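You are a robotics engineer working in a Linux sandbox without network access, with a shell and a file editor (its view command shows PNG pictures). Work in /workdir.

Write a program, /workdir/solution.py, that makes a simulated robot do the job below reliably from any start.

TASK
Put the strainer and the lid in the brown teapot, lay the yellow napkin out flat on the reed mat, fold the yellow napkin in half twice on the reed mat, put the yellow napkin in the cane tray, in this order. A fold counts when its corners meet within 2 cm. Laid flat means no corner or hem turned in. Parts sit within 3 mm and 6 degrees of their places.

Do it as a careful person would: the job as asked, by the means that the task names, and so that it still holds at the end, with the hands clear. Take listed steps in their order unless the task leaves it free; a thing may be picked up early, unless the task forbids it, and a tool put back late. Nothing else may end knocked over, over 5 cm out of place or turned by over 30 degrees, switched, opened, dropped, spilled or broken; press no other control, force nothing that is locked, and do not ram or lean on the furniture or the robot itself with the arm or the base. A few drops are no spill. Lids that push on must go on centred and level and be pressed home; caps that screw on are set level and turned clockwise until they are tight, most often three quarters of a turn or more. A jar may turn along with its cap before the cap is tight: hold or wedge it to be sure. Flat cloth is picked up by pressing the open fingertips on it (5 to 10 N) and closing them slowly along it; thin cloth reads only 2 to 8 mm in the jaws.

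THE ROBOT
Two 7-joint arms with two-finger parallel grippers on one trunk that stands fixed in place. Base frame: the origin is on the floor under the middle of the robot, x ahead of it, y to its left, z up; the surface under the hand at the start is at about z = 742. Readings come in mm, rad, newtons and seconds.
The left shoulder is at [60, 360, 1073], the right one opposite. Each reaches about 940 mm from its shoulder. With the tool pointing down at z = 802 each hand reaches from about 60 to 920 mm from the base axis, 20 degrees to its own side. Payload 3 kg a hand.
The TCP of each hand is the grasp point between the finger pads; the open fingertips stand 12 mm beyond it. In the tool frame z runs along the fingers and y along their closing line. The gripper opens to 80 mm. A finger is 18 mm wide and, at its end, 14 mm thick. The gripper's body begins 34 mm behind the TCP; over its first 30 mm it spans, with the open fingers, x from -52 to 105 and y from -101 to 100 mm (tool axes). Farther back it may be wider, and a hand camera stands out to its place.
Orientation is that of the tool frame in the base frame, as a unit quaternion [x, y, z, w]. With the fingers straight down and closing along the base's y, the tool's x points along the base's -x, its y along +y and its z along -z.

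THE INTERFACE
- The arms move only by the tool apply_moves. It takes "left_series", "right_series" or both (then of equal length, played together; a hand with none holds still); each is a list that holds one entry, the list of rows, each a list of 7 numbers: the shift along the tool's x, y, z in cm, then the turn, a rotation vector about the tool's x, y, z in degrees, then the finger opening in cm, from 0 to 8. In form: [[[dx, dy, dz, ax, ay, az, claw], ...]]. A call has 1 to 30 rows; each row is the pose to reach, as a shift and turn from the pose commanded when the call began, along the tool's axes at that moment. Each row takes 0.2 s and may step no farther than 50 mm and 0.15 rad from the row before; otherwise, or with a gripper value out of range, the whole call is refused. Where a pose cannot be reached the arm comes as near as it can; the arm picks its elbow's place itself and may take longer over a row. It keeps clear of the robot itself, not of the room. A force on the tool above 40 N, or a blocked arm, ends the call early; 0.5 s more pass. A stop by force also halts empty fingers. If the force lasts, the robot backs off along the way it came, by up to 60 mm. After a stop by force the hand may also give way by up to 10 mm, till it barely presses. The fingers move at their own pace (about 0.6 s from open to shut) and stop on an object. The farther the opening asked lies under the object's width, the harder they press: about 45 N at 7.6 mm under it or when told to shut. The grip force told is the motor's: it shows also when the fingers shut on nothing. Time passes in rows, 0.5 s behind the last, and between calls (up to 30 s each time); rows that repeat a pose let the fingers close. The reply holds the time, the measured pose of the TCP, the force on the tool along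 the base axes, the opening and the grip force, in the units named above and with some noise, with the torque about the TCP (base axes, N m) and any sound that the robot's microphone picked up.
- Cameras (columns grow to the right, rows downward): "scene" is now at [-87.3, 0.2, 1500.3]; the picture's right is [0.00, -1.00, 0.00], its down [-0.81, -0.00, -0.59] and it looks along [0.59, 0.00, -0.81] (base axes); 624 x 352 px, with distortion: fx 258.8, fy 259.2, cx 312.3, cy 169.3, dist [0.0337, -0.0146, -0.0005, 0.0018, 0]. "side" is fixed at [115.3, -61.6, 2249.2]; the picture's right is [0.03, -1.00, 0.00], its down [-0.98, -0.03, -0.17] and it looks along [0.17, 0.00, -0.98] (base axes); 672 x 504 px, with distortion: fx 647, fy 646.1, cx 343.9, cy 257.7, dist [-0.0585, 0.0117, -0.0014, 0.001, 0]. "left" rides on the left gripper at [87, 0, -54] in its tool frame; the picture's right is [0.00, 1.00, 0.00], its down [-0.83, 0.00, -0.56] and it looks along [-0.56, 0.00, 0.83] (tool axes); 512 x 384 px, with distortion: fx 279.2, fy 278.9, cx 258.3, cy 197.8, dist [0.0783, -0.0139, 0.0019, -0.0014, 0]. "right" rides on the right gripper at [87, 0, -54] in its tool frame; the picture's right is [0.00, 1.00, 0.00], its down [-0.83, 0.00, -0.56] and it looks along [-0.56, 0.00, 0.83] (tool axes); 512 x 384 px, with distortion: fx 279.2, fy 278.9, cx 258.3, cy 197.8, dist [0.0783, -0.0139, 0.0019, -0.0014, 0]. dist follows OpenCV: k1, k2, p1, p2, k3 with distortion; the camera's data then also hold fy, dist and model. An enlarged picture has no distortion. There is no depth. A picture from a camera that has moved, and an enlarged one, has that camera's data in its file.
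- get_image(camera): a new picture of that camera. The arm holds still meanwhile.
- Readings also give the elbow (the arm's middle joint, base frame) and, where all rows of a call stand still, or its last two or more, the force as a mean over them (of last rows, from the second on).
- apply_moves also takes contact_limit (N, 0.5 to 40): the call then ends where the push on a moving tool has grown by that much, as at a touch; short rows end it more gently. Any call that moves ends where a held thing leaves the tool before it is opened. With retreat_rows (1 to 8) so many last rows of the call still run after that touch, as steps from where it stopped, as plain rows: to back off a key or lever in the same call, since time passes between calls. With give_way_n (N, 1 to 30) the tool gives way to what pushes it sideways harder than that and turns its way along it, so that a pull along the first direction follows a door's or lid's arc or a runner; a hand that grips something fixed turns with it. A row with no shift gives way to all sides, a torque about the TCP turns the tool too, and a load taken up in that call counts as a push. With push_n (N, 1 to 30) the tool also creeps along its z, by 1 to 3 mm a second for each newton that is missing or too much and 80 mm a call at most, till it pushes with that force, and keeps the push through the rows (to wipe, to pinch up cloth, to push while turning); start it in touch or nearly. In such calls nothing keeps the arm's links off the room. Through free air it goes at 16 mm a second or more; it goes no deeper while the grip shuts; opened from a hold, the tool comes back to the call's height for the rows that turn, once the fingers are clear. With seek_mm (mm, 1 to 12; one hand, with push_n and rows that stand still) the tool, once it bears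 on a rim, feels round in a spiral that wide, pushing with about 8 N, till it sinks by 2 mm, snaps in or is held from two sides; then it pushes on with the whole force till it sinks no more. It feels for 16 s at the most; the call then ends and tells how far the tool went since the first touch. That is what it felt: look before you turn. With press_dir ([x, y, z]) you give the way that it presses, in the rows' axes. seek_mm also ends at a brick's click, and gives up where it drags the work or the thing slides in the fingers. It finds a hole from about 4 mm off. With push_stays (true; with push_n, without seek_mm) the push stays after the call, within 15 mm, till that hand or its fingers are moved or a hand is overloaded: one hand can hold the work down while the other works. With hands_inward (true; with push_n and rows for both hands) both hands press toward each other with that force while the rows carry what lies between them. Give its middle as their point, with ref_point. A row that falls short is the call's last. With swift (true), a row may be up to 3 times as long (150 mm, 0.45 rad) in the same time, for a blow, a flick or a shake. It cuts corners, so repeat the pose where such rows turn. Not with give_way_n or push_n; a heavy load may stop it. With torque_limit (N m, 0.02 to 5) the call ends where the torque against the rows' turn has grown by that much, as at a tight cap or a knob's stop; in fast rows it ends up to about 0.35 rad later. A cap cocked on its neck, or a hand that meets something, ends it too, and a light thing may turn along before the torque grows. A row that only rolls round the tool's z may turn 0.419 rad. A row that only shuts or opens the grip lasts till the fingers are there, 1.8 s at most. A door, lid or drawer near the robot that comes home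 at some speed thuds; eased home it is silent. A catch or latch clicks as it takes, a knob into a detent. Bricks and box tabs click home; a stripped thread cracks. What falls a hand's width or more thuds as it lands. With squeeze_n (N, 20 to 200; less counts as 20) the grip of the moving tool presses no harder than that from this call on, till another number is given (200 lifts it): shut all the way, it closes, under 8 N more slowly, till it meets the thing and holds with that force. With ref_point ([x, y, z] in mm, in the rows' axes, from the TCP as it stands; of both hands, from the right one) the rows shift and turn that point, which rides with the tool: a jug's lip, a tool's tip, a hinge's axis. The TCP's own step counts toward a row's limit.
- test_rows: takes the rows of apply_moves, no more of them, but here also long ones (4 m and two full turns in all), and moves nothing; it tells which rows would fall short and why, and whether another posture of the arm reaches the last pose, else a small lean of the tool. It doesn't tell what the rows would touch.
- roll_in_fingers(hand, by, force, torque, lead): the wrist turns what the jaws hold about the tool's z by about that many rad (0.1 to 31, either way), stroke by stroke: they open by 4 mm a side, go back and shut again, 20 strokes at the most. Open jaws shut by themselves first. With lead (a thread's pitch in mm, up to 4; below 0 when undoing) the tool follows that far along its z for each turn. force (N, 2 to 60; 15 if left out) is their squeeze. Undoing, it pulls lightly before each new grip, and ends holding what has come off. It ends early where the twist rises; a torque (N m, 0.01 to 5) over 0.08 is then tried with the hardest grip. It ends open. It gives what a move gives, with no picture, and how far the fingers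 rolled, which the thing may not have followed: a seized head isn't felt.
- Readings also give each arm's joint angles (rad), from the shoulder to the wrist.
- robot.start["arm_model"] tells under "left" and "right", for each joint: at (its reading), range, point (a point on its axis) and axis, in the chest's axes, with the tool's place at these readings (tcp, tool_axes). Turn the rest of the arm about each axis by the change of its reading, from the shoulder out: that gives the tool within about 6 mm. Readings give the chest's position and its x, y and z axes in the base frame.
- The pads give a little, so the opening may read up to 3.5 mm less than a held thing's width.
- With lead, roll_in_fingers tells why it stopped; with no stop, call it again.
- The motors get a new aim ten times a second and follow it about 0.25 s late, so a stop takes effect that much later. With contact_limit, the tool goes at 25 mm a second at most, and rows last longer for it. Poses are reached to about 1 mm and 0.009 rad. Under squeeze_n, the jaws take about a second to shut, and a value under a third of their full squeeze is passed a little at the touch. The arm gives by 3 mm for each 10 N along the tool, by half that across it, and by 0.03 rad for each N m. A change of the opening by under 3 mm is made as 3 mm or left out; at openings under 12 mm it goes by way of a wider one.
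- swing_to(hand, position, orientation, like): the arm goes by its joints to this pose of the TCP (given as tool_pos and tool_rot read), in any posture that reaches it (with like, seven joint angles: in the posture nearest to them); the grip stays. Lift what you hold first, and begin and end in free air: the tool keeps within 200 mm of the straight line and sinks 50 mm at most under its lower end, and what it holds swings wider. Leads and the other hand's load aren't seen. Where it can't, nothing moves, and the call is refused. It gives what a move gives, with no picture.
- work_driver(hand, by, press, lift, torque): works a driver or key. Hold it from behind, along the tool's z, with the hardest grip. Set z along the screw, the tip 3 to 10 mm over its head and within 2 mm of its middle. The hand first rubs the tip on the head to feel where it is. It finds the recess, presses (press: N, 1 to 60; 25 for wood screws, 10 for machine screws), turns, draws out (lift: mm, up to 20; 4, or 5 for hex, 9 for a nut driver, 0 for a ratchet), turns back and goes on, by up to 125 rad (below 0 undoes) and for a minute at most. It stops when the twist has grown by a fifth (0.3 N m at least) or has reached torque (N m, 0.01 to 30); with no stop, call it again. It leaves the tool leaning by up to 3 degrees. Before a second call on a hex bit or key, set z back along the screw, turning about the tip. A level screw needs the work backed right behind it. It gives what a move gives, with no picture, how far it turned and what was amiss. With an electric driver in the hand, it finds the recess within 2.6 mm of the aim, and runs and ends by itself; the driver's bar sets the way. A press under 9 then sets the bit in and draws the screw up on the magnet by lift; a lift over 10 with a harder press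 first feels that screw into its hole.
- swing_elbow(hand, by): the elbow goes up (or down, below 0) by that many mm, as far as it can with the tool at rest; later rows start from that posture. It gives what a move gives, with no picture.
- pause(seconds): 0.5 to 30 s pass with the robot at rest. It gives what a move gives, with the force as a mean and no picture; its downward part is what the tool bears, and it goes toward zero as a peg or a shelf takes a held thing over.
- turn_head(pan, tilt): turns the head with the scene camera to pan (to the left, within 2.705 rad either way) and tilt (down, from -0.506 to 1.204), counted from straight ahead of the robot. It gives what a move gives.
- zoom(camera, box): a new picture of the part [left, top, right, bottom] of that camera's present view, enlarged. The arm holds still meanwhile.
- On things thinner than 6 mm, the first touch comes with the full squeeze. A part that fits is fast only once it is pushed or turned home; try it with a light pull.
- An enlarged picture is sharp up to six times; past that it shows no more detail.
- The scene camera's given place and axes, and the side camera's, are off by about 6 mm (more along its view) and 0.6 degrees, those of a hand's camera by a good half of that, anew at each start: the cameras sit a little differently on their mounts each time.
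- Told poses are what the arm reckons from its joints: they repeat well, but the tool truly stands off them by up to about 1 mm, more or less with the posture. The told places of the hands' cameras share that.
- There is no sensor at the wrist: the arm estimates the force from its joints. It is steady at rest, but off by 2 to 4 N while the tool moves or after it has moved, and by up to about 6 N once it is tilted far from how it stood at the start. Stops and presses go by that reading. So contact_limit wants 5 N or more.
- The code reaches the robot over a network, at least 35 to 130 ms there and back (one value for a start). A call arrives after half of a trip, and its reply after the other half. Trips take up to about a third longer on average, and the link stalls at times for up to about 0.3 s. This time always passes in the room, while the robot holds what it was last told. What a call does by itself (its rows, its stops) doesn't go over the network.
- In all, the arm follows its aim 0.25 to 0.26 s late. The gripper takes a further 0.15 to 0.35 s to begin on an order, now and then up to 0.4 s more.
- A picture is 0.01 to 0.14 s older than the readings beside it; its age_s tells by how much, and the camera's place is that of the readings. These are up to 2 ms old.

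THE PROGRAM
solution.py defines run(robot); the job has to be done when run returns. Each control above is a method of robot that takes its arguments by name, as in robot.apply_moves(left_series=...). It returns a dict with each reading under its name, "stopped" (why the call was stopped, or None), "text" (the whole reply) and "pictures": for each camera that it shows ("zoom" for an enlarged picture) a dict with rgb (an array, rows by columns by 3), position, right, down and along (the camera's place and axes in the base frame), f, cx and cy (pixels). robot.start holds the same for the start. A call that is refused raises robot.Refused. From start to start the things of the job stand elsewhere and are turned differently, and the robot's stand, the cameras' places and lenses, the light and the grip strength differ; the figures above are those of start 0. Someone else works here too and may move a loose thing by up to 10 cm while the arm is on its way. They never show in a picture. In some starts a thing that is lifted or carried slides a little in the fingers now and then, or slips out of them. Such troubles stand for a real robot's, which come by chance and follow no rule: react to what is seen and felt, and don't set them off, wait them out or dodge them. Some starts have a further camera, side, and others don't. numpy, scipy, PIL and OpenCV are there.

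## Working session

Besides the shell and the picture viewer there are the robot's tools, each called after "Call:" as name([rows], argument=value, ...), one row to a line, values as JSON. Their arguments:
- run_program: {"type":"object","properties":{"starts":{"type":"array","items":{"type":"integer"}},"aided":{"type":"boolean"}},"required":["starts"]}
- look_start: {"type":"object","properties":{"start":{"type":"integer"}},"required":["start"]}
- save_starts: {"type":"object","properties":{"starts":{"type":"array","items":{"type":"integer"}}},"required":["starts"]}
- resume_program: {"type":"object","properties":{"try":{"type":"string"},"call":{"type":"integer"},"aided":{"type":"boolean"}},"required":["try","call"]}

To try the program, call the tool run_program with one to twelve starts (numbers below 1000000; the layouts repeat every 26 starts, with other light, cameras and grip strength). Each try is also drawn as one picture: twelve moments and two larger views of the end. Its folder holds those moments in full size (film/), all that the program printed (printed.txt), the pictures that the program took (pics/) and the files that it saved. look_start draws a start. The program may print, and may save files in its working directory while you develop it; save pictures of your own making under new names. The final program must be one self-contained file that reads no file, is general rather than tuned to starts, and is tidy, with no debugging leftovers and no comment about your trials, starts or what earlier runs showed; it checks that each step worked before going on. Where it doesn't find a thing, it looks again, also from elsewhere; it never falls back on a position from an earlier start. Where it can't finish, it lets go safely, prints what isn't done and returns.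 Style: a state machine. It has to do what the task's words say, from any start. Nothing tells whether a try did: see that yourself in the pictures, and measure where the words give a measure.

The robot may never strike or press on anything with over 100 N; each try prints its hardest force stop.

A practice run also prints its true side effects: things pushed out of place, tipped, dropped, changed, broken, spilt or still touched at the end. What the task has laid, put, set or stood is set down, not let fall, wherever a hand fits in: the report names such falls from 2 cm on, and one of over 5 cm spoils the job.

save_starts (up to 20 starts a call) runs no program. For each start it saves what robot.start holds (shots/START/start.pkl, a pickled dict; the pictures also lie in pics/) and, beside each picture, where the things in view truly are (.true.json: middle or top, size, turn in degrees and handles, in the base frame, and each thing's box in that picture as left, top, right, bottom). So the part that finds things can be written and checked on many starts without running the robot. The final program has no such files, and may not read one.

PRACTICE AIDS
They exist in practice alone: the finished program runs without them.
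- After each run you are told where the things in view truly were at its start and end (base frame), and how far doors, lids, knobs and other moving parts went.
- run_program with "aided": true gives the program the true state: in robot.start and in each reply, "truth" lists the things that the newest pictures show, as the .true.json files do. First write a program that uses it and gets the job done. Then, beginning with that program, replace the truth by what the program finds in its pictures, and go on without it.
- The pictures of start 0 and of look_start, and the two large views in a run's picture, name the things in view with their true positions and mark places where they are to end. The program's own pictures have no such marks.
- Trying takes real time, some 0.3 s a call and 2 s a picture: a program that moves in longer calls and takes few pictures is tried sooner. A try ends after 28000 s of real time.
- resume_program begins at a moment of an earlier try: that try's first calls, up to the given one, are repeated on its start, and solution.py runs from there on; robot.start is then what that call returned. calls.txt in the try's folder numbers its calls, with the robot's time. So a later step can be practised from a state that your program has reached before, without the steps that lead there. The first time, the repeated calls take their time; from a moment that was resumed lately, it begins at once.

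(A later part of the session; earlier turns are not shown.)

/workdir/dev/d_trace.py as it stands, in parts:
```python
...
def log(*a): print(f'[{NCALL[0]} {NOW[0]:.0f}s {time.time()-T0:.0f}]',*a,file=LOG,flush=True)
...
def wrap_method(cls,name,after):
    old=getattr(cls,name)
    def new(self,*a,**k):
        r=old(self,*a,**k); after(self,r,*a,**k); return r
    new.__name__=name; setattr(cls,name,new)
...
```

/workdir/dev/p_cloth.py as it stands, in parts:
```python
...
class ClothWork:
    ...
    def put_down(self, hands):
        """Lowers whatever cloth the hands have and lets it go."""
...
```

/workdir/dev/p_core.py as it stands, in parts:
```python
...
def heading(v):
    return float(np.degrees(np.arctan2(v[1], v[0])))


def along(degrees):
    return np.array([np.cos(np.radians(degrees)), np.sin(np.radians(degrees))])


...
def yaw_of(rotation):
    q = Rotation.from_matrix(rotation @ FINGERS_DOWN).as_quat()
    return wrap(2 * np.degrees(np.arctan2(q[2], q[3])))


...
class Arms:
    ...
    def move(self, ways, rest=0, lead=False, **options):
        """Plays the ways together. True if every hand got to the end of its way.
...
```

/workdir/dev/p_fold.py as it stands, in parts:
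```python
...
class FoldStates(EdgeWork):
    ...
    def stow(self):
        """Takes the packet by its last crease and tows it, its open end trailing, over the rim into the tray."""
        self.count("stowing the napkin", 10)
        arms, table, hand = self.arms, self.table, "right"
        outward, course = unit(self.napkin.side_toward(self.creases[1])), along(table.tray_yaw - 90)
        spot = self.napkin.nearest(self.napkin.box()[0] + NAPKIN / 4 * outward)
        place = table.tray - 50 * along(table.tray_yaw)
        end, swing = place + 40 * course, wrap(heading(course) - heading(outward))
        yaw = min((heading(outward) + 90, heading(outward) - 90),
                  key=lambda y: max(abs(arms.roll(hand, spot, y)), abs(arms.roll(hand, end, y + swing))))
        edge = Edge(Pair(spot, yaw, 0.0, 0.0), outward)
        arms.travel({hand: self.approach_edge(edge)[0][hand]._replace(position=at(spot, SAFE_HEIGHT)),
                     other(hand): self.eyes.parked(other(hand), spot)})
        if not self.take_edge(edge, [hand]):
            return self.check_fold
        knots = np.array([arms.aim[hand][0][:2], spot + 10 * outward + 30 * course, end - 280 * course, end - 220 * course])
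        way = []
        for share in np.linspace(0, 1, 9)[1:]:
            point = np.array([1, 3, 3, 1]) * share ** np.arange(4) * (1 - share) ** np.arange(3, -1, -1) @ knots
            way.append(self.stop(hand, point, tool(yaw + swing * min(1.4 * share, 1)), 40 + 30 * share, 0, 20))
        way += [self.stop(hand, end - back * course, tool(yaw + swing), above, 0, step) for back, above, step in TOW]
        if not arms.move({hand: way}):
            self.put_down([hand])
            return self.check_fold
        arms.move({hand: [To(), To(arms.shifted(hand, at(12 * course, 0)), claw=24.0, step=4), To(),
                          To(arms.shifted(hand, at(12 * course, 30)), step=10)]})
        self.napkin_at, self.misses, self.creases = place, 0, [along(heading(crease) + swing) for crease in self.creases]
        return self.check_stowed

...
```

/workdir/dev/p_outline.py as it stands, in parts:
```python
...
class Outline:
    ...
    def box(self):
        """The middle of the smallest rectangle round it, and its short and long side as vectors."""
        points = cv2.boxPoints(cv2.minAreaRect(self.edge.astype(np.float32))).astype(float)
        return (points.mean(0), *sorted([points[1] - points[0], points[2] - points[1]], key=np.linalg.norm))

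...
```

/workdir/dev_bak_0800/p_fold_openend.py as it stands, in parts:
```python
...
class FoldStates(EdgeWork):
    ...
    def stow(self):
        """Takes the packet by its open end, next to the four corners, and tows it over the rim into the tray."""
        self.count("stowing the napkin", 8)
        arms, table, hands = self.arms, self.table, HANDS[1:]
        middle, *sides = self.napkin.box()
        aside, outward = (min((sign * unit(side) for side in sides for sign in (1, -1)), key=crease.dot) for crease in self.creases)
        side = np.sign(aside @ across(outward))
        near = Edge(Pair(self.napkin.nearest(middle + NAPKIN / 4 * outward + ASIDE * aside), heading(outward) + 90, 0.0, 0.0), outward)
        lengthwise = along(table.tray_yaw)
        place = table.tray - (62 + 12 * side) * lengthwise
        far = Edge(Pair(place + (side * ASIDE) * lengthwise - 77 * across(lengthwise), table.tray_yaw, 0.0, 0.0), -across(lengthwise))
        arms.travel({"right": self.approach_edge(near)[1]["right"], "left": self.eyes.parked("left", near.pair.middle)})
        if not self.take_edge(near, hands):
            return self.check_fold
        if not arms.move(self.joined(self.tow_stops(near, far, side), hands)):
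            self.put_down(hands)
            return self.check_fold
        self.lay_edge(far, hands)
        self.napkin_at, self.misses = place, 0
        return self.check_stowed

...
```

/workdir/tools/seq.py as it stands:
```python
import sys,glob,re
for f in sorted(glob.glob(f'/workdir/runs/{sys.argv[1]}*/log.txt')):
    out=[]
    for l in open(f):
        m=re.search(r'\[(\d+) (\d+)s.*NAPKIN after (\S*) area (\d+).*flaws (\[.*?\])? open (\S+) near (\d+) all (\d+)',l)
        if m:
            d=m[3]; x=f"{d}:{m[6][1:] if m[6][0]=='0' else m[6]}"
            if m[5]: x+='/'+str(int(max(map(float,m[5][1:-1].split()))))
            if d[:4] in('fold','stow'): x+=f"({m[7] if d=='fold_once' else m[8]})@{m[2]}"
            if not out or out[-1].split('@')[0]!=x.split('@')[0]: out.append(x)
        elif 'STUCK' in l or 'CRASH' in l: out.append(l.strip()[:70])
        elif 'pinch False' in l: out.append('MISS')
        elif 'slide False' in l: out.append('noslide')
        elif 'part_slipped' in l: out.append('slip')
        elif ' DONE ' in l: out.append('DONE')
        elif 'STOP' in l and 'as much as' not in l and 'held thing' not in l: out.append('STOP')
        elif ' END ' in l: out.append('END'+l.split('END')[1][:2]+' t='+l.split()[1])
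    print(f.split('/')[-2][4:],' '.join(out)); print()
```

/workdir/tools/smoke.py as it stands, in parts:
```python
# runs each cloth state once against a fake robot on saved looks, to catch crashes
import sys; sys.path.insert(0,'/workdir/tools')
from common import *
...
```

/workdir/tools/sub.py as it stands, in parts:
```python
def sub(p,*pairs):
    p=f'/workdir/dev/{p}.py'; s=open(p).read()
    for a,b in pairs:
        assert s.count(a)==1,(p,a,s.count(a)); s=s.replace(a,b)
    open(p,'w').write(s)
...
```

```bash
cd /workdir; cat > /tmp/e.py <<'EOF'
import sys; sys.path.insert(0,'/workdir/tools')
from sub import *
sub('p_fold',
('''        if not arms.move({hand: way}):
            self.put_down([hand])
''','''        arrived = arms.move({hand: way})
        self.creases = [along(heading(crease) + yaw_of(arms.aim[hand][1]) - yaw) for crease in self.creases]
        if not arrived:
            self.put_down([hand])
'''),
('''        self.napkin_at, self.misses, self.creases = place, 0, [along(heading(crease) + swing) for crease in self.creases]
''','''        self.napkin_at, self.misses = place, 0
'''))
s=open('/workdir/dev/d_trace.py').read()
s=s.replace("MEMO=(","wrap_method(Outline,'gap',lambda s,r,*a: log('   gap',round(r,1),np.linalg.norm(s.box()[1:],axis=1)))\nMEMO=(",1)
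open('/workdir/dev/d_trace.py','w').write(s)
EOF
python3 /tmp/e.py; tools/mk.sh 850; python3 tools/smoke.py stow,check_fold '067_start153/v0185'
```

```text
1758 ../solution.py
067_start153/v0185_check_fold_napkin.pkl 0.27 stow>check_stowed check_fold>stow
```

Call:
run_program(starts=[165,166,167,168,169,170,171,172,173,174,175,176], aided=true)

```text
start 165: the program ran to its end; ended at 752 s after 345 calls; force stops 0; side effects: none; picture: runs/080_start165/film.png
truly, at the start (base frame, mm): teapot strainer middle [791.0, 246.0, 768.0], turned -126.0 degrees; brown teapot lid middle [676.0, 387.0, 756.0], turned 84.0 degrees; yellow napkin middle [511.0, 308.0, 761.0], its own corners [[429.0, 308.0, 741.0], [483.0, 249.0, 741.0], [607.0, 260.0, 757.0], [477.0, 340.0, 777.0]], 23% lying open; reed mat top [565.0, -70.0, 742.0], turned 0.0 degrees; tea tray top [547.0, -420.0, 745.0], turned -90.0 degrees; brown teapot middle [670.0, -420.0, 785.0], turned -90.0 degrees; cane tray middle [547.0, -420.0, 751.0], turned -90.0 degrees
truly, at the end (base frame, mm): teapot strainer middle [670.0, -423.0, 808.0], turned -126.0 degrees; brown teapot lid middle [670.0, -424.0, 846.0], turned 84.0 degrees; yellow napkin middle [498.0, -418.0, 751.0], its own corners [[570.0, -352.0, 760.0], [558.0, -346.0, 746.0], [559.0, -342.0, 746.0], [561.0, -340.0, 746.0]], 24% lying open; reed mat top [565.0, -70.0, 742.0], turned 0.0 degrees; tea tray top [547.0, -420.0, 745.0], turned -90.0 degrees; brown teapot middle [670.0, -420.0, 785.0], turned -90.0 degrees; cane tray middle [547.0, -420.0, 751.0], turned -90.0 degrees
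steps 5 t 751.9

start 166: the program ran to its end; ended at 871 s after 403 calls; force stops 0; side effects: none; picture: runs/080_start166/film.png
truly, at the start (base frame, mm): teapot strainer middle [781.0, 136.0, 768.0], turned -49.0 degrees; brown teapot lid middle [664.0, 358.0, 756.0], turned -110.0 degrees; yellow napkin middle [449.0, 343.0, 753.0], its own corners [[361.0, 374.0, 741.0], [368.0, 289.0, 741.0], [568.0, 335.0, 741.0], [421.0, 388.0, 777.0]], 29% lying open; reed mat top [515.0, 30.0, 742.0], turned 0.0 degrees; tea tray top [497.0, -320.0, 745.0], turned -90.0 degrees; cane tray middle [497.0, -320.0, 751.0], turned -90.0 degrees; brown teapot middle [620.0, -320.0, 785.0], turned -90.0 degrees
truly, at the end (base frame, mm): teapot strainer middle [619.0, -323.0, 808.0], turned -50.0 degrees; brown teapot lid middle [618.0, -323.0, 846.0], turned -113.0 degrees; yellow napkin middle [560.0, 199.0, 751.0], its own corners [[654.0, 73.0, 761.0], [533.0, 100.0, 753.0], [593.0, 323.0, 770.0], [557.0, 334.0, 741.0]], 39% lying open; reed mat top [515.0, 30.0, 742.0], turned 0.0 degrees; tea tray top [497.0, -320.0, 745.0], turned -90.0 degrees; brown teapot middle [620.0, -321.0, 785.0], turned -90.0 degrees; cane tray middle [497.0, -320.0, 751.0], turned -90.0 degrees
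steps 2 t 870.6

start 167: the program ran to its end; ended at 356 s after 170 calls; force stops 0; side effects: none; picture: runs/080_start167/film.png
truly, at the start (base frame, mm): teapot strainer middle [730.0, 142.0, 768.0], turned -138.0 degrees; brown teapot lid middle [897.0, 165.0, 756.0], turned -134.0 degrees; yellow napkin middle [552.0, 264.0, 760.0], its own corners [[460.0, 298.0, 741.0], [471.0, 221.0, 741.0], [663.0, 229.0, 741.0], [519.0, 305.0, 763.0]], 23% lying open; reed mat top [615.0, -120.0, 742.0], turned 0.0 degrees; tea tray top [597.0, -470.0, 745.0], turned -90.0 degrees; brown teapot middle [720.0, -470.0, 785.0], turned -90.0 degrees; cane tray middle [597.0, -470.0, 751.0], turned -90.0 degrees
truly, at the end (base frame, mm): teapot strainer middle [718.0, -474.0, 808.0], turned -138.0 degrees; brown teapot lid middle [717.0, -475.0, 846.0], turned -134.0 degrees; yellow napkin middle [551.0, -467.0, 750.0], its own corners [[626.0, -408.0, 752.0], [623.0, -410.0, 760.0], [616.0, -394.0, 757.0], [622.0, -409.0, 748.0]], 24% lying open; reed mat top [615.0, -120.0, 742.0], turned 0.0 degrees; tea tray top [597.0, -470.0, 745.0], turned -90.0 degrees; brown teapot middle [719.0, -472.0, 785.0], turned -90.0 degrees; cane tray middle [597.0, -470.0, 751.0], turned -90.0 degrees
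steps 5 t 355.8

start 168: the program ran to its end; ended at 871 s after 410 calls; force stops 0; side effects: none; picture: runs/080_start168/film.png
truly, at the start (base frame, mm): teapot strainer middle [683.0, 409.0, 768.0], turned 153.0 degrees; brown teapot lid middle [635.0, 519.0, 756.0], turned 27.0 degrees; yellow napkin middle [462.0, 452.0, 760.0], its own corners [[375.0, 452.0, 741.0], [428.0, 376.0, 741.0], [565.0, 411.0, 745.0], [427.0, 477.0, 774.0]], 20% lying open; reed mat top [565.0, 80.0, 742.0], turned 0.0 degrees; tea tray top [547.0, -270.0, 745.0], turned -90.0 degrees; cane tray middle [547.0, -270.0, 751.0], turned -90.0 degrees; brown teapot middle [670.0, -270.0, 785.0], turned -90.0 degrees
truly, at the end (base frame, mm): teapot strainer middle [667.0, -273.0, 808.0], turned 154.0 degrees; brown teapot lid middle [666.0, -273.0, 846.0], turned 27.0 degrees; yellow napkin middle [451.0, 66.0, 749.0], its own corners [[450.0, 199.0, 743.0], [417.0, 195.0, 748.0], [428.0, 21.0, 743.0], [469.0, 37.0, 743.0]], 33% lying open; reed mat top [565.0, 80.0, 742.0], turned 0.0 degrees; tea tray top [547.0, -270.0, 745.0], turned -90.0 degrees; brown teapot middle [668.0, -271.0, 785.0], turned -90.0 degrees; cane tray middle [547.0, -270.0, 751.0], turned -90.0 degrees
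steps 2 t 870.8

start 169: the program ran to its end; ended at 867 s after 430 calls; force stops 0; side effects: none; picture: runs/080_start169/film.png
truly, at the start (base frame, mm): teapot strainer middle [784.0, 21.0, 768.0], turned 58.0 degrees; brown teapot lid middle [871.0, 86.0, 756.0], turned -89.0 degrees; yellow napkin middle [630.0, 91.0, 761.0], its own corners [[549.0, 79.0, 744.0], [629.0, 21.0, 741.0], [742.0, 91.0, 741.0], [584.0, 123.0, 755.0]], 21% lying open; reed mat top [665.0, -270.0, 742.0], turned 0.0 degrees; tea tray top [647.0, -620.0, 745.0], turned -90.0 degrees
truly, at the end (base frame, mm): teapot strainer middle [771.0, -623.0, 808.0], turned 58.0 degrees; brown teapot lid middle [771.0, -624.0, 846.0], turned -88.0 degrees; yellow napkin middle [630.0, -243.0, 745.0], its own corners [[503.0, -112.0, 756.0], [746.0, -114.0, 746.0], [774.0, -383.0, 747.0], [515.0, -365.0, 766.0]], 93% lying open; reed mat top [665.0, -270.0, 742.0], turned 0.0 degrees; tea tray top [647.0, -620.0, 745.0], turned -90.0 degrees; cane tray middle [647.0, -620.0, 751.0], turned -90.0 degrees; brown teapot middle [770.0, -620.0, 785.0], turned -90.0 degrees; small oil dish middle [712.0, 800.0, 751.0], turned -90.0 degrees
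steps 2 t 866.5

start 170: the program ran to its end; ended at 384 s after 175 calls; force stops 0; side effects: none; picture: runs/080_start170/film.png
truly, at the start (base frame, mm): teapot strainer middle [752.0, 294.0, 768.0], turned -12.0 degrees; brown teapot lid middle [891.0, 312.0, 756.0], turned -159.0 degrees; yellow napkin middle [546.0, 314.0, 760.0], its own corners [[459.0, 313.0, 741.0], [513.0, 248.0, 741.0], [636.0, 261.0, 748.0], [536.0, 359.0, 774.0]], 22% lying open; reed mat top [615.0, -20.0, 742.0], turned 0.0 degrees; tea tray top [597.0, -370.0, 745.0], turned -90.0 degrees
truly, at the end (base frame, mm): teapot strainer middle [719.0, -373.0, 808.0], turned -12.0 degrees; brown teapot lid middle [719.0, -372.0, 846.0], turned -158.0 degrees; yellow napkin middle [544.0, -371.0, 750.0], its own corners [[619.0, -309.0, 748.0], [617.0, -299.0, 760.0], [617.0, -311.0, 758.0], [611.0, -309.0, 746.0]], 24% lying open; reed mat top [615.0, -20.0, 742.0], turned 0.0 degrees; tea tray top [597.0, -370.0, 745.0], turned -90.0 degrees; brown teapot middle [720.0, -370.0, 785.0], turned -90.0 degrees; cane tray middle [597.0, -370.0, 751.0], turned -90.0 degrees
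steps 5 t 383.9

start 171: the program ran to its end; ended at 375 s after 178 calls; force stops 0; side effects: none; picture: runs/080_start171/film.png
truly, at the start (base frame, mm): teapot strainer middle [894.0, 250.0, 768.0], turned -127.0 degrees; brown teapot lid middle [786.0, 396.0, 756.0], turned 27.0 degrees; yellow napkin middle [539.0, 369.0, 760.0], its own corners [[458.0, 358.0, 743.0], [535.0, 302.0, 741.0], [657.0, 359.0, 741.0], [482.0, 436.0, 783.0]], 23% lying open; reed mat top [615.0, 30.0, 742.0], turned 0.0 degrees; tea tray top [597.0, -320.0, 745.0], turned -90.0 degrees
truly, at the end (base frame, mm): teapot strainer middle [721.0, -323.0, 808.0], turned -124.0 degrees; brown teapot lid middle [721.0, -323.0, 846.0], turned 27.0 degrees; yellow napkin middle [552.0, -314.0, 750.0], its own corners [[495.0, -227.0, 746.0], [488.0, -251.0, 759.0], [491.0, -240.0, 759.0], [499.0, -234.0, 749.0]], 25% lying open; reed mat top [615.0, 30.0, 742.0], turned 0.0 degrees; tea tray top [597.0, -320.0, 745.0], turned -90.0 degrees; cane tray middle [597.0, -320.0, 751.0], turned -90.0 degrees; brown teapot middle [720.0, -320.0, 785.0], turned -90.0 degrees
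steps 5 t 375.0

start 172: the program ran to its end; ended at 872 s after 414 calls; force stops 2, the hardest at 40 N; side effects: none; picture: runs/080_start172/film.png
truly, at the start (base frame, mm): teapot strainer middle [662.0, 177.0, 768.0], turned 173.0 degrees; brown teapot lid middle [601.0, 382.0, 756.0], turned 26.0 degrees; yellow napkin middle [404.0, 242.0, 757.0], its own corners [[313.0, 250.0, 741.0], [328.0, 173.0, 741.0], [507.0, 198.0, 741.0], [406.0, 322.0, 762.0]], 24% lying open; reed mat top [465.0, -70.0, 742.0], turned 0.0 degrees; tea tray top [447.0, -420.0, 745.0], turned -90.0 degrees
truly, at the end (base frame, mm): teapot strainer middle [812.0, -297.0, 766.0], turned 155.0 degrees; brown teapot lid middle [822.0, -365.0, 756.0], turned -179.0 degrees; yellow napkin middle [481.0, 145.0, 751.0], its own corners [[530.0, 234.0, 748.0], [574.0, 64.0, 746.0], [512.0, 257.0, 741.0], [509.0, 253.0, 742.0]], 26% lying open; reed mat top [465.0, -70.0, 742.0], turned 0.0 degrees; tea tray top [353.0, -267.0, 747.0], turned -98.0 degrees; brown teapot middle [590.0, -231.0, 783.0], turned 177.0 degrees; cane tray middle [353.0, -267.0, 753.0], turned -98.0 degrees
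steps 2 t 871.7

start 173: the program ran to its end; ended at 426 s after 204 calls; force stops 0; side effects: none; picture: runs/080_start173/film.png
truly, at the start (base frame, mm): teapot strainer middle [840.0, 156.0, 768.0], turned 125.0 degrees; brown teapot lid middle [722.0, 272.0, 756.0], turned -92.0 degrees; yellow napkin middle [511.0, 239.0, 760.0], its own corners [[427.0, 237.0, 746.0], [500.0, 171.0, 741.0], [630.0, 228.0, 743.0], [469.0, 287.0, 769.0]], 21% lying open; reed mat top [615.0, -120.0, 742.0], turned 0.0 degrees; tea tray top [597.0, -470.0, 745.0], turned -90.0 degrees; cane tray middle [597.0, -470.0, 751.0], turned -90.0 degrees
truly, at the end (base frame, mm): teapot strainer middle [720.0, -473.0, 808.0], turned 125.0 degrees; brown teapot lid middle [720.0, -473.0, 846.0], turned -91.0 degrees; yellow napkin middle [551.0, -468.0, 750.0], its own corners [[632.0, -411.0, 751.0], [625.0, -414.0, 758.0], [624.0, -400.0, 746.0], [618.0, -401.0, 752.0]], 25% lying open; reed mat top [615.0, -120.0, 742.0], turned 0.0 degrees; tea tray top [597.0, -470.0, 745.0], turned -90.0 degrees; brown teapot middle [720.0, -470.0, 785.0], turned -90.0 degrees; cane tray middle [597.0, -470.0, 751.0], turned -90.0 degrees
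steps 5 t 426.1

start 174: the program ran to its end; ended at 861 s after 421 calls; force stops 0; side effects: none; picture: runs/080_start174/film.png
truly, at the start (base frame, mm): teapot strainer middle [759.0, 250.0, 768.0], turned 72.0 degrees; brown teapot lid middle [660.0, 250.0, 756.0], turned -90.0 degrees; yellow napkin middle [458.0, 217.0, 758.0], its own corners [[371.0, 232.0, 741.0], [421.0, 166.0, 741.0], [544.0, 161.0, 741.0], [455.0, 262.0, 795.0]], 22% lying open; reed mat top [565.0, -120.0, 742.0], turned 0.0 degrees; tea tray top [547.0, -470.0, 745.0], turned -90.0 degrees; cane tray middle [547.0, -470.0, 751.0], turned -90.0 degrees; brown teapot middle [670.0, -470.0, 785.0], turned -90.0 degrees
truly, at the end (base frame, mm): teapot strainer middle [669.0, -472.0, 808.0], turned 70.0 degrees; brown teapot lid middle [669.0, -472.0, 846.0], turned -90.0 degrees; yellow napkin middle [545.0, -87.0, 744.0], its own corners [[383.0, 42.0, 751.0], [430.0, -234.0, 743.0], [703.0, -211.0, 754.0], [662.0, 56.0, 743.0]], 91% lying open; reed mat top [565.0, -120.0, 742.0], turned 0.0 degrees; tea tray top [547.0, -470.0, 745.0], turned -90.0 degrees; brown teapot middle [670.0, -470.0, 785.0], turned -90.0 degrees; cane tray middle [547.0, -470.0, 751.0], turned -90.0 degrees
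steps 2 t 860.5

start 175: the program ran to its end; ended at 628 s after 295 calls; force stops 5, the hardest at 40 N; side effects: none; picture: runs/080_start175/film.png
truly, at the start (base frame, mm): teapot strainer middle [642.0, 240.0, 768.0], turned 169.0 degrees; brown teapot lid middle [660.0, 365.0, 756.0], turned 9.0 degrees; yellow napkin middle [391.0, 274.0, 759.0], its own corners [[310.0, 309.0, 741.0], [348.0, 226.0, 741.0], [507.0, 197.0, 741.0], [362.0, 329.0, 777.0]], 27% lying open; reed mat top [465.0, -70.0, 742.0], turned 0.0 degrees; tea tray top [447.0, -420.0, 745.0], turned -90.0 degrees
truly, at the end (base frame, mm): teapot strainer middle [572.0, -423.0, 808.0], turned 170.0 degrees; brown teapot lid middle [571.0, -423.0, 846.0], turned 9.0 degrees; yellow napkin middle [394.0, -415.0, 749.0], its own corners [[460.0, -344.0, 746.0], [458.0, -344.0, 753.0], [466.0, -342.0, 752.0], [465.0, -358.0, 757.0]], 26% lying open; reed mat top [465.0, -70.0, 742.0], turned 0.0 degrees; tea tray top [447.0, -420.0, 745.0], turned -90.0 degrees; brown teapot middle [571.0, -420.0, 785.0], turned -90.0 degrees; cane tray middle [447.0, -420.0, 751.0], turned -90.0 degrees
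steps 5 t 628.0

start 176: the program ran to its end; ended at 427 s after 191 calls; force stops 0; side effects: none; picture: runs/080_start176/film.png
truly, at the start (base frame, mm): teapot strainer middle [611.0, 85.0, 768.0], turned 77.0 degrees; brown teapot lid middle [685.0, 240.0, 756.0], turned 33.0 degrees; yellow napkin middle [364.0, 175.0, 760.0], its own corners [[280.0, 174.0, 741.0], [346.0, 110.0, 741.0], [493.0, 150.0, 748.0], [318.0, 192.0, 772.0]], 26% lying open; reed mat top [465.0, -170.0, 742.0], turned 0.0 degrees; tea tray top [447.0, -520.0, 745.0], turned -90.0 degrees; brown teapot middle [570.0, -520.0, 785.0], turned -90.0 degrees; cane tray middle [447.0, -520.0, 751.0], turned -90.0 degrees
truly, at the end (base frame, mm): teapot strainer middle [570.0, -523.0, 808.0], turned 78.0 degrees; brown teapot lid middle [570.0, -523.0, 846.0], turned 33.0 degrees; yellow napkin middle [397.0, -538.0, 750.0], its own corners [[460.0, -464.0, 750.0], [466.0, -467.0, 757.0], [463.0, -476.0, 758.0], [462.0, -461.0, 750.0]], 24% lying open; reed mat top [465.0, -170.0, 742.0], turned 0.0 degrees; tea tray top [447.0, -520.0, 745.0], turned -90.0 degrees; brown teapot middle [570.0, -520.0, 785.0], turned -90.0 degrees; cane tray middle [447.0, -520.0, 751.0], turned -90.0 degrees
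steps 5 t 426.6
```

```bash
cd /workdir; python3 tools/seq.py 080 | cut -c1-1200; python3 tools/layers.py '080_*' 2>&1 | cut -c1-260; for f in runs/080_*/log.txt; do echo "$(echo $f | cut -d/ -f2 | cut -c10-) $(grep '   gap\|   left\|STATE start_over\|STATE fold_\|STATE stow\|  lift.*open' $f | sed 's/\[[0-9]* [0-9]*s [0-9]*\]//; s/\[\[.*//; s/STATE /\n    /; s/open.*//; s/   */ /g' | tr -d '\n' | sed 's/ fold_/\n   fold_/g' | cut -c1-420)"; done
```

```text
start165 :.23 drag:.37 lay:.79 lay:.93/5 iron3:.93/5 comb6:.96/5 comb3:.95/4 iron3:.93/2 iron4:.93/2 comb4:.94/1 tauten:.98/0 fold_once:.49(14)@324 turn_strip:.5 fold_again:.26(24)@371 stow:.25(23)@394 stow:.26(38)@428 drag:.27 drag:.29 drag:.41 lay:.61 lay:.91/2 iron4:.92/3 iron5:.91/0 tauten:.94/-1 fold_once:.48(14)@640 turn_strip:.49 fold_again:.49(291)@683 fold_again:.26(18)@716 stow:.24(21)@749 END 5 t=752s

start166 :.29 drag:.3 lay:.44 lay:.55 lay:.86/16 tauten:.86/13 tauten:.86/17 lay:.96/13 comb0:.96/14 iron0:.96/14 comb0:.97/-2 tauten:.95/-2 tauten:1.0/-5 fold_once:.49(17)@378 turn_strip:.51 fold_again:.27(16)@429 drag:.21 drag:.23 drag:.21 drag:.35 STOP MISS lay:.35 lay:.57 lay:.71 STOP MISS lay:.71 MISS lay:.69 lay:.86/19 tauten:.91/5 comb4:.92/6 iron4:.94/0 fold_once:.49(22)@760 turn_strip:.5 fold_again:.27(19)@812 drag:.28 END 2 t=871s

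start167 :.23 drag:.3 lay:.66 lay:.95/5 comb4:.96/5 iron4:.96/0 tauten:.98/0 fold_once:.5(11)@269 turn_strip:.5 fold_again:.27(17)@320 stow:.24(18)@353 END 5 t=356s

start168 :.2 drag:.34 lay:.42 lay:.59 lay:.63 lay:.9/18 comb2:.93/12 comb0:.93/9 iron0:.95/3 iron6:.96/2 iron3:.96/1 tauten:.96/2 fold_once:.5(23)@375 lay:.5 lay:.45 lay:.89/14 comb0:.92/14 comb4:.93/15 iron0:.94/13 iron4:.95/2 iron6:.95/2 iron3:.93/4 iron2:.93/6 iron2:.93/4 iron2:.93/3 comb2:.95/3 comb3:.95/2 tauten:.97/2 draw_near:.94/1 fold_once:.48(12)@674 turn_strip:.49 fold_again:.48(282)@722 fold_again:.49(285)@754 fold_again:.26(27)@789 drag:.24 drag:.37 END 2 t=871s

start169 :.21 drag:.38 lay:.69 lay:.97/-5 tauten:1.0/-5 fold_once:.5(10)@250 turn_strip:.5 fold_again:.27(16)@302 stow:.26(30)@336 drag:.48 lay:.47 lay:.46 lay:.47 drag:.46 lay:.46 lay:.44 lay:.47 lay:.45 drag:.35 lay:.5 drag:.41 lay:.76 lay:.81/8 tauten:.81/8 lay:.82/21 tauten:.82/21 lay:.89/14 noslide turn_round:.91/15 comb0:.93/13 iron0:.93/14 comb0:.93/14 iron0:.93/15 END 2 t=866s

start170 :.22 drag:.45 lay:.71 lay:.9/32 comb4:.95/1 iron1:.94/-1 tauten:.98/-1 fold_once:.49(11)@296 turn_strip:.5 fold_again:.26(20)@347 stow:.24(18)@381 END 5 t=384s

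start171 slip :.23 drag:.29 lay:.47 lay:.87/12 comb0:.94/-1 tauten:.98/-3 fold_once:.5(15)@285 turn_strip:.5 fold_again:.26(21)@332 stow:.25(28)@372 END 5 t=375s

start172 slip :.24 drag:.34 lay:.32 lay:.36 lay:.58 lay:.64 lay:.91/20 comb6:.94/14 comb2:.94/8 comb4:.94/10 iron4:.94/6 iron2:.97/2 iron3:.97/1 fold_once:.49(11)@429 turn_strip:.49 fold_again:.49(291)@459 STOP fold_again:.5(288)@479 STOP fold_again:.49(283)@506 fold_again:.26(23)@550 stow:.25(24)@584 drag:.16 STOP MISS drag:.16 MISS drag:.16 MISS drag:.16 MISS drag:.16 MISS drag:.16 MISS drag:.16 MISS drag:.16 MISS drag:.16 STOP MISS drag:.16 MISS drag:.16 STOP MISS drag:.16 STOP MISS drag:.16 END 2 t=872s

start173 :.21 drag:.44 lay:.56 MISS lay:.54 lay:.79 lay:.86/12 comb4:.94/2 iron5:.93/0 tauten:.97/-3 fold_once:.49(16)@339 turn_strip:.5 fold_again:.26(14)@388 stow:.25(18)@423 END 5 t=426s

start174 :.22 drag:.35 lay:.48 lay:.86/7 tauten:.86/8 tauten:.86/9 lay:.62 lay:.6 MISS lay:.59 lay:.58 drag:.38 lay:.75 lay:.9/29 comb4:.94/3 iron7:.86/6 tauten:.93/7 comb6:.93/5 iron3:.93/4 comb3:.95/2 comb6:.94/4 iron3:.94/4 comb3:.95/2 lay:.92/11 comb7:.94/3 iron1:.94/2 tauten:.97/3 iron0:.95/1 fold_once:.49(21)@688 lay:.53 lay:.54 lay:.9/12 comb2:.91/10 comb0:.93/10 iron2:.93/5 comb4:.93/4 END 2 t=860s

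start175 slip :.27 drag:.38 lay:.46 lay:.93/4 iron7:.93/0 tauten:.98/-2 tauten:.99/-3 fold_once:.98/-3(293)@276 STOP fold_once:.99/-3(294)@293 STOP fold_once:.98/5(288)@313 comb0:.99/3 comb0:.99/2 iron0:.99/1 STOP fold_once:.98/2(288)@391 comb0:.98/1 STOP STOP fold_once:.97/4(282)@430 lay:.95/23 comb2:.97/13 iron2:.97/0 tauten:.98/-1 fold_once:.49(15)@534 turn_strip:.5 fold_again:.27(12)@592 stow:.26(18)@625 END 5 t=628s

start176 :.26 drag:.42 lay:.53 lay:.72 lay:.94/9 comb2:.96/0 fold_once:.5(11)@273 turn_strip:.5 fold_again:.5(292)@323 fold_again:.25(13)@359 stow:.24(13)@389 stow:.24(17)@424 END 5 t=427s

165 | done v (3,1,-15) u (-1,9,7) z (4,13,17) | scoo v (3,1,-15) u (-1,9,6) z (4,13,17) | stow v (3,-7,-13) u (2,6,-9) z (4,13,17) base moved (7) jaw 43.2 43.2 head 34
165 | done v (3,1,-15) u (-1,9,7) z (4,13,17) | scoo v (3,0,-15) u (-1,9,4) z (5,15,17) | stow v (-13,-22,-33) u (3,14,10) z (5,14,15) base moved (20) jaw 4.0 24.0 head 34
165 | done v (5,8,1) u (2,6,11) z (1,0,14) | scoo v (6,11,3) u (2,6,10) z (0,-2,14) | stow v (4,6,-6) u (1,3,12) z (0,0,14) base moved (10) jaw 2.8 23.6 head 34
167 | done v (-6,-9,-11) u (4,7,7) z (-2,2,11) | scoo v (-6,-7,-10) u (4,7,6) z (-2,2,10) | stow v (-15,-14,-16) u (6,10,7) z (-9,-5,3) base moved (9) jaw 2.8 23.6 head 35
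169 | done v (-3,-7,-11) u (-7,1,-1) z (0,11,12) | scoo v (-2,-7,-13) u (-6,3,-0) z (0,11,12) | stow v (-4,-17,-26) u (-5,3,1) z (1,14,14) base moved (19) jaw 2.7 23.7 head 34
170 | done v (1,15,8) u (7,4,3) z (2,12,12) | scoo v (1,16,7) u (7,4,2) z (2,12,12) | stow v (0,10,-2) u (8,6,6) z (2,14,12) base moved (15) jaw 2.7 23.8 head 35
171 | done v (1,-5,-14) u (-3,2,4) z (2,12,14) | scoo v (1,-5,-14) u (-3,2,3) z (2,12,13) | stow v (-7,-13,-24) u (-4,4,7) z (3,13,13) base moved (13) jaw 2.6 23.8 head -34
172 | done v (5,2,-15) u (-4,0,2) z (3,10,14) | scoo v (5,4,-14) u (-4,0,2) z (3,10,14) | stow v (5,-1,-17) u (-4,3,3) z (3,8,11) base moved (21) jaw 7.8 23.8 head 35
173 | done v (1,-4,-7) u (-7,4,-1) z (5,6,12) | scoo v (2,-5,-6) u (-7,5,-2) z (4,5,11) | stow v (-1,-11,-14) u (-6,8,1) z (6,5,12) base moved (8) jaw 2.4 23.6 head 34
175 | done v (1,4,-1) u (-3,6,4) z (5,3,11) | scoo v (1,4,-4) u (-3,7,3) z (5,3,10) | stow v (0,2,-14) u (-2,6,5) z (7,6,11) base moved (10) jaw 2.6 23.6 head 33
176 | done v (2,6,1) u (-7,2,-3) z (0,9,11) | scoo v (5,7,3) u (-7,2,-4) z (1,10,12) | stow v (8,3,5) u (0,7,0) z (1,10,12) base moved (11) jaw 43.4 43.4 head 35
176 | done v (2,6,1) u (-7,2,-3) z (0,9,11) | scoo v (5,3,-6) u (-7,-0,-4) z (1,10,12) | stow v (-3,-6,-15) u (-2,4,1) z (0,7,8) base moved (27) jaw 3.6 23.8 head 35
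165  
   fold_once left left False 2.0  left right False 2.0  lift True [(2.0, 29.3), (2.0, 28.9)]  gap 6.4 [149.7 306.6] gap 8.3 [149.7 306.6] gap 7.0 [150.8 305.8] gap 7.8 [150.8 305.8] 
   fold_again left right False 3.2  lift True [(3.2, 13.5), (3.2, 28.8)]  gap 19.4 [153.4 157.2]  stow gap 17.3 [149.1 157.4]  stow lift True [(4.0, 28.6)]  gap 35.2 [157.1 157.8]  start_over 
   fold_once left left False 2.0  left right False 2.0  lift True [(2.0, 28.9), (2.0, 20.0)]  gap 10.0 [151.4 300.6] gap 7.8 [151.4 300.6] gap 8.3 [148.7 302.3] gap 9.4 [148.7 302.3] 
   fold_again left right False 8.4  lift True [(3.6, 4.2), (7.6, 26.7)]  gap 6.6 [149.1 298.9] gap 9.4 [149.1 298.9] 
   fold_again left right False 2.8  lift True [(3.2, 6.6), (2.4, 17.6)]  gap 6.5 [150.5 153.9]  stow lift True [(2.8, 29.2)]  gap 19.5 [146.2 154.9]
166  
   fold_once left left False 2.0  left right False 2.0  lift True [(2.0, 18.0), (2.0, 22.6)]  gap 4.4 [150. 303.] gap 11.6 [150. 303.] gap 12.6 [149.5 302.6] gap 7.1 [149.5 302.6] 
   fold_again left right False 3.7  lift True [(2.7, 20.8), (2.7, 4.2)]  gap 21.6 [154.4 155.7]  start_over 
   fold_once left left False 2.0  left right False 2.0  lift True [(2.0, 31.2), (2.0, 30.8)]  gap 7.6 [147.9 303.2] gap 11.6 [147.9 303.2] gap 10.3 [147.2 303.6] gap 12.0 [147.2 303.6] 
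   fold_again left right False 3.7  lift True [(7.1, 18.8), (3.1, 4.8)]  gap 27.4 [152.5 155.3]  start_over
167  
   fold_once left left False 1.9  left right False 1.6  lift True [(1.9, 33.9), (1.6, 34.2)]  gap 5.1 [152.8 307. ] gap 13.7 [152.8 307. ] gap 4.4 [152.1 308.4] gap 11.8 [152.1 308.4] 
   fold_again left right False 3.4  lift True [(8.4, 20.7), (3.4, 9.2)]  gap 17.1 [155.8 156.9]  stow lift True [(2.8, 34.2)]  gap 20.3 [150.8 155.3]
168  
   fold_once left left False 1.7  left right False 2.0  lift True [(1.7, 38.7), (2.0, 29.4)]  gap 6.4 [150.6 305.5] gap 38.1 [150.6 305.5]  start_over 
   fold_once 
   fold_once left left False 2.0  left right False 1.7  lift True [(2.0, 39.0), (1.7, 23.6)]  gap 11.7 [151.1 303.8] gap 5.2 [151.1 303.8] gap 5.6 [150.9 301.9] gap 14.5 [150.9 301.9] 
   fold_again left left False 2.3  lift True [(2.3, 39.2), (0.0, 9.1)]  gap 5.2 [150.3 298.3] gap 12.4 [150.3 298.3] 
   fold_again left left False 7.9  lift True [(7.9, 29.5), (1.7, 16.2)]  gap 4.5 [150.5 298.9] gap 13.0 [150.5 298.9] 
   fold_again left left False 2.6  lift True [(2.6, 16.5), (1.7, 4.8)]  gap 24.3 [153.1 158.1]  start_over
169  
   fold_once left left False 1.5  left right False 2.1  lift True [(1.5, 30.7), (2.1, 13.2)]  gap 10.0 [150.3 306.6] gap 4.6 [150.3 306.6] gap 5.7 [147.7 303.4] gap 10.3 [147.7 303.4] 
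   fold_again left right False 3.3  lift True [(2.1, 20.0), (3.3, 29.4)]  gap 10.7 [150.4 152.3]  stow lift True [(2.7, 23.5)]  gap 23.7 [151. 154.]  start_over
170  
   fold_once left left False 2.0  left right False 1.6  lift True [(2.0, 34.8), (1.6, 44.9)]  gap 7.7 [151.7 302.5] gap 5.9 [151.7 302.5] gap 5.3 [150.8 301.6] gap 9.2 [150.8 301.6] 
   fold_again left right False 2.7  lift True [(2.3, 22.6), (2.7, 11.6)]  gap 8.4 [154.2 155.4]  stow lift True [(2.7, 44.7)]  gap 10.2 [149.4 152.8]
171  
   fold_once left left False 2.0  left right False 2.0  lift True [(2.0, 21.1), (2.0, 27.1)]  gap 4.5 [150.7 300.3] gap 10.4 [150.7 300.3] gap 3.2 [149.9 299.7] gap 5.0 [149.9 299.7] 
   fold_again left left False 3.3  lift True [(3.0, 9.2), (2.0, 28.9)]  gap 12.3 [154. 154.9]  stow lift True [(2.6, 6.1)]  gap 20.1 [149.9 153.3]
172  
   fold_once left left False 2.0  left right False 2.0  lift True [(2.0, 16.6), (2.0, 22.9)]  gap 5.9 [151.5 307.1] gap 3.9 [151.5 307.1] gap 7.2 [150.7 306.9] gap 4.8 [150.7 306.9] 
   fold_again gap 7.8 [151.1 306.4] gap 4.9 [151.1 306.4] 
   fold_again gap 4.4 [151.9 302.1] gap 3.9 [151.9 302.1] 
   fold_again gap 2.7 [152.2 299.4] gap 3.9 [152.2 299.4] 
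   fold_again left right False 2.5  lift True [(1.5, 34.9), (2.5, 35.2)]  gap 20.0 [152.8 155.9]  stow lift True [(7.8, 26.7)]  gap 23.5 [149.3 156.5]  start_over
173  
   fold_once left left False 1.6  left right False 2.0  lift True [(1.6, 42.0), (2.0, 41.8)]  gap 5.8 [151.4 305. ] gap 14.6 [151.4 305. ] gap 6.6 [150.7 306. ] gap 15.6 [150.7 306. ] 
   fold_again left right False 5.6  lift True [(2.4, 13.0), (2.4, 42.2)]  gap 11.0 [150.9 152.8]  stow lift True [(2.4, 41.5)]  gap 20.1 [148.2 154.4]
174  
   fold_once left left False 2.0  left right False 1.7  lift True [(2.0, 27.4), (1.7, 36.9)]  gap 9.2 [150.5 302.1] gap 23.8 [150.5 302.1]  start_over
175  
   fold_once left left False 8.7  left right False 8.7  lift True [(1.8, 20.8), (8.3, 7.3)]  
   fold_once 
   fold_once 
   fold_once 
   fold_once 
   fold_once left left False 2.0  left right False 2.1  lift True [(2.0, 24.2), (2.1, 15.2)]  gap 7.5 [150.8 308.4] gap 10.2 [150.8 308.4] gap 7.5 [149.3 307.2] gap 8.9 [149.3 307.2] 
   fold_again left right False 8.4  lift True [(2.2, 18.0), (2.4, 24.4)]  gap 3.3 [153.7 156.9]  stow lift True [(2.6, 24.3)]  gap 13.6 [148. 157.1]
176  
   fold_once left left False 6.2  left right False 3.4  lift True [(1.7, 41.7), (2.2, 4.0)]  gap 8.9 [148.5 302.7] gap 4.8 [148.5 302.7] gap 4.2 [147.4 302.4] gap 7.8 [147.4 302.4] 
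   fold_again left right False 8.7  lift True [(1.7, 21.2), (7.8, 30.7)]  gap 6.1 [150.1 298.6] gap 7.0 [150.1 298.6] 
   fold_again left right False 2.8  lift True [(2.2, 42.4), (2.5, 42.2)]  gap 3.1 [149.5 152.5]  stow gap 4.4 [149.6 151.6]  stow lift True [(3.6, 41.7)]  gap 12.5 [146.7 152.1]
```

```bash
cd /workdir; sed -n '/folding and stowing/,/def draw_near/p' runs/067_start153/solution.py
```

```text
# ---------------------------------------------------------------- folding and stowing the napkin

FIRM = 3.0                # mm that the fingertips are aimed under the mat's top, so that both bear
# The way of the held edge over the crease: how far along and how high, in lengths of the flap.
ARC = ((0.3, 0.45), (0.65, 0.8), (1.0, 1.0), (1.35, 0.78), (1.65, 0.5), (1.88, 0.2))
TOW = 90.0                # the fingers tow the packet this high: its end still trails
SCOOP = 40.0              # mm of the packet's edge that are taken between the fingers
# A fold is made with the hands (the one farther from the robot first) this far in from the sides and tilted
# and dipped by this much; they scoop up this bite of the edge, go this far past the far end and let go at this height.
# Only upright fingers get under two loose layers, so the hand at the first crease makes room.
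Style = namedtuple("Style", "insets tilts dip bite past height")
STYLES = (Style((14.0, 14.0), (0.0, 0.0), 0.5, 28.0, 5.0, 4.0),
          Style((14.0, 10.0), (0.0, MOST_TILT), 0.7, 38.0, 8.0, 6.0))
# The stops of a fold: down to the edge, closing on it, over to the far end, letting go and stroking it flat.
Fold = namedtuple("Fold", "down closing over opening stroke")


def corners_of(middle, angle, length, width):
    """A rectangle whose long side has this heading: near right, far right, far left and near left."""
    forward = along((angle + 90) % 180 - 90)
    return middle + np.array([[-1, -1], [1, -1], [1, 1], [-1, 1]]) @ np.array([length * forward, width * across(forward)]) / 2


class FoldStates(ClothWork):
    """Each fold takes the near end by its two corners and lays it on the far end."""

    def plan_fold(self, quad, style, tilt=0.0):
        """The fold of this quad, whose corners are near right, far right, far left and near left."""
        insets, tilts = np.array([style.insets, np.maximum(style.tilts, tilt)])[:, ::1 if quad[3, 0] > quad[0, 0] else -1]
        near, far = (Pair((left + right + unit(left - right) * np.diff(insets)) / 2, heading(left - right),
                          dist(left, right) - insets.sum(), tilts, style.dip) for left, right in (quad[[3, 0]], quad[[2, 1]]))
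        forward, bite, wide = unit(far.middle - near.middle), style.bite, style.bite + 8
        edge = Pair(far.middle + style.past * forward, far.angle, near.span, tilts, 2.0)
        near, far = moved(near, bite * forward), moved(edge, -bite * forward)
        flap = dist(near.middle, far.middle) / 2
        closing = [self.pair_stop(moved(near, -claw / 2 * forward), -FIRM, claw, 3) for claw in (wide, *np.linspace(wide, 0, 12), 0)]
        over = [self.pair_stop(near, 5, step=3), self.pair_stop(moved(near, 8 * forward), 22, step=8)]
        over += [self.pair_stop(blend(near, far, way / 2), rise * flap, step=22) for way, rise in ARC]
        over += [self.pair_stop(far, style.height + 6, step=10), self.pair_stop(far, style.height, step=4)]
        opening, stroke = ([self.pair_stop(moved(edge, (claw / 2 - back) * forward), above, claw, step) for back, claw, above, step in stops]
                           for stops in ([(bite, claw, style.height, 5) for claw in (0, 8, 16, 24, 24)]
                                         + [(bite, 24, 50, 14), (66, 4, 50, 35), (66, 4, 12, 14), (66, 4, style.height - 7, 3)],
                                         [(66, claw, style.height - 7, 9) for claw in np.linspace(4, 76, 14)] + [(66, 76, 45, 12)]))
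        return Fold(self.pair_approach(moved(near, -wide / 2 * forward), wide), closing, over, opening, stroke)

    def awkwardness(self, stops):
        """How near the stops come to the limits of the arms or to the teapot."""
        cost = 0.0
        for stop in stops:
            for hand, (position, rotation, *_) in stop.items():
                spare = self.arms.spare(hand, position, rotation)
                cost += max(40 - spare, 0) + 0.4 * max(spare - 290, 0) + 500 * abs(rotation[2, 1])
                cost += 5 * max(165 - dist(position[:2], self.table.pot), 0)
        return cost / len(stops)

    def places_on_mat(self, half):
        """Middles at which a thing that reaches this far along x and y lies well within the mat."""
        room = np.minimum(MAT_HALF - 10 - np.asarray(half), 70)
        return [self.table.mat + room * (x, y) for x in (-1, 0, 1) for y in (-0.3, 0.4, 1)]

    def can_fold(self, plan):
        return self.possible(self.joined(plan.down + plan.over + plan.stroke[-2:]))

    def fold(self, quad):
        """One finger of each hand pins the edge while the other scoops it up; at the far end the edge is stroked flat."""
        self.count("folding the napkin", 12)
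        arms, style = self.arms, STYLES[self.folds]
        plans = (self.plan_fold(quad, style, tilt) for tilt in (0, 3, 6))
        plan = next(filter(self.can_fold, plans), None)
        if plan is None:
            return self.turn_strip if self.folds else self.draw_near
        if arms.move(self.joined(plan.down)) and arms.move(self.joined(plan.closing), lead=True):
            self.lift(self.joined(plan.over[:2]), rest=1)
            if all(arms.opening(hand) > 0.8 for hand in HANDS) and self.carry_over(plan.over[2:]):
                self.let_go(plan)
                self.napkin_at = (quad.sum(0) + 2 * quad[1:3].sum(0)) / 8
                self.crease_side = unit(quad[[0, 3]].sum(0) - quad[1:3].sum(0))
                self.folds += 1
                return self.check_fold
        self.put_down(HANDS)
        return self.check_fold if self.folds else self.spread

    def carry_over(self, stops):
        return self.arms.move(self.joined(stops), rest=1)

    def let_go(self, plan):
        self.arms.move(self.joined(plan.opening), lead=True)
        self.arms.move(self.joined(plan.stroke), lead=True)

    def fold_once(self):
        self.folds = 0
        return self.fold(self.quad)

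    def draw_near(self):
```

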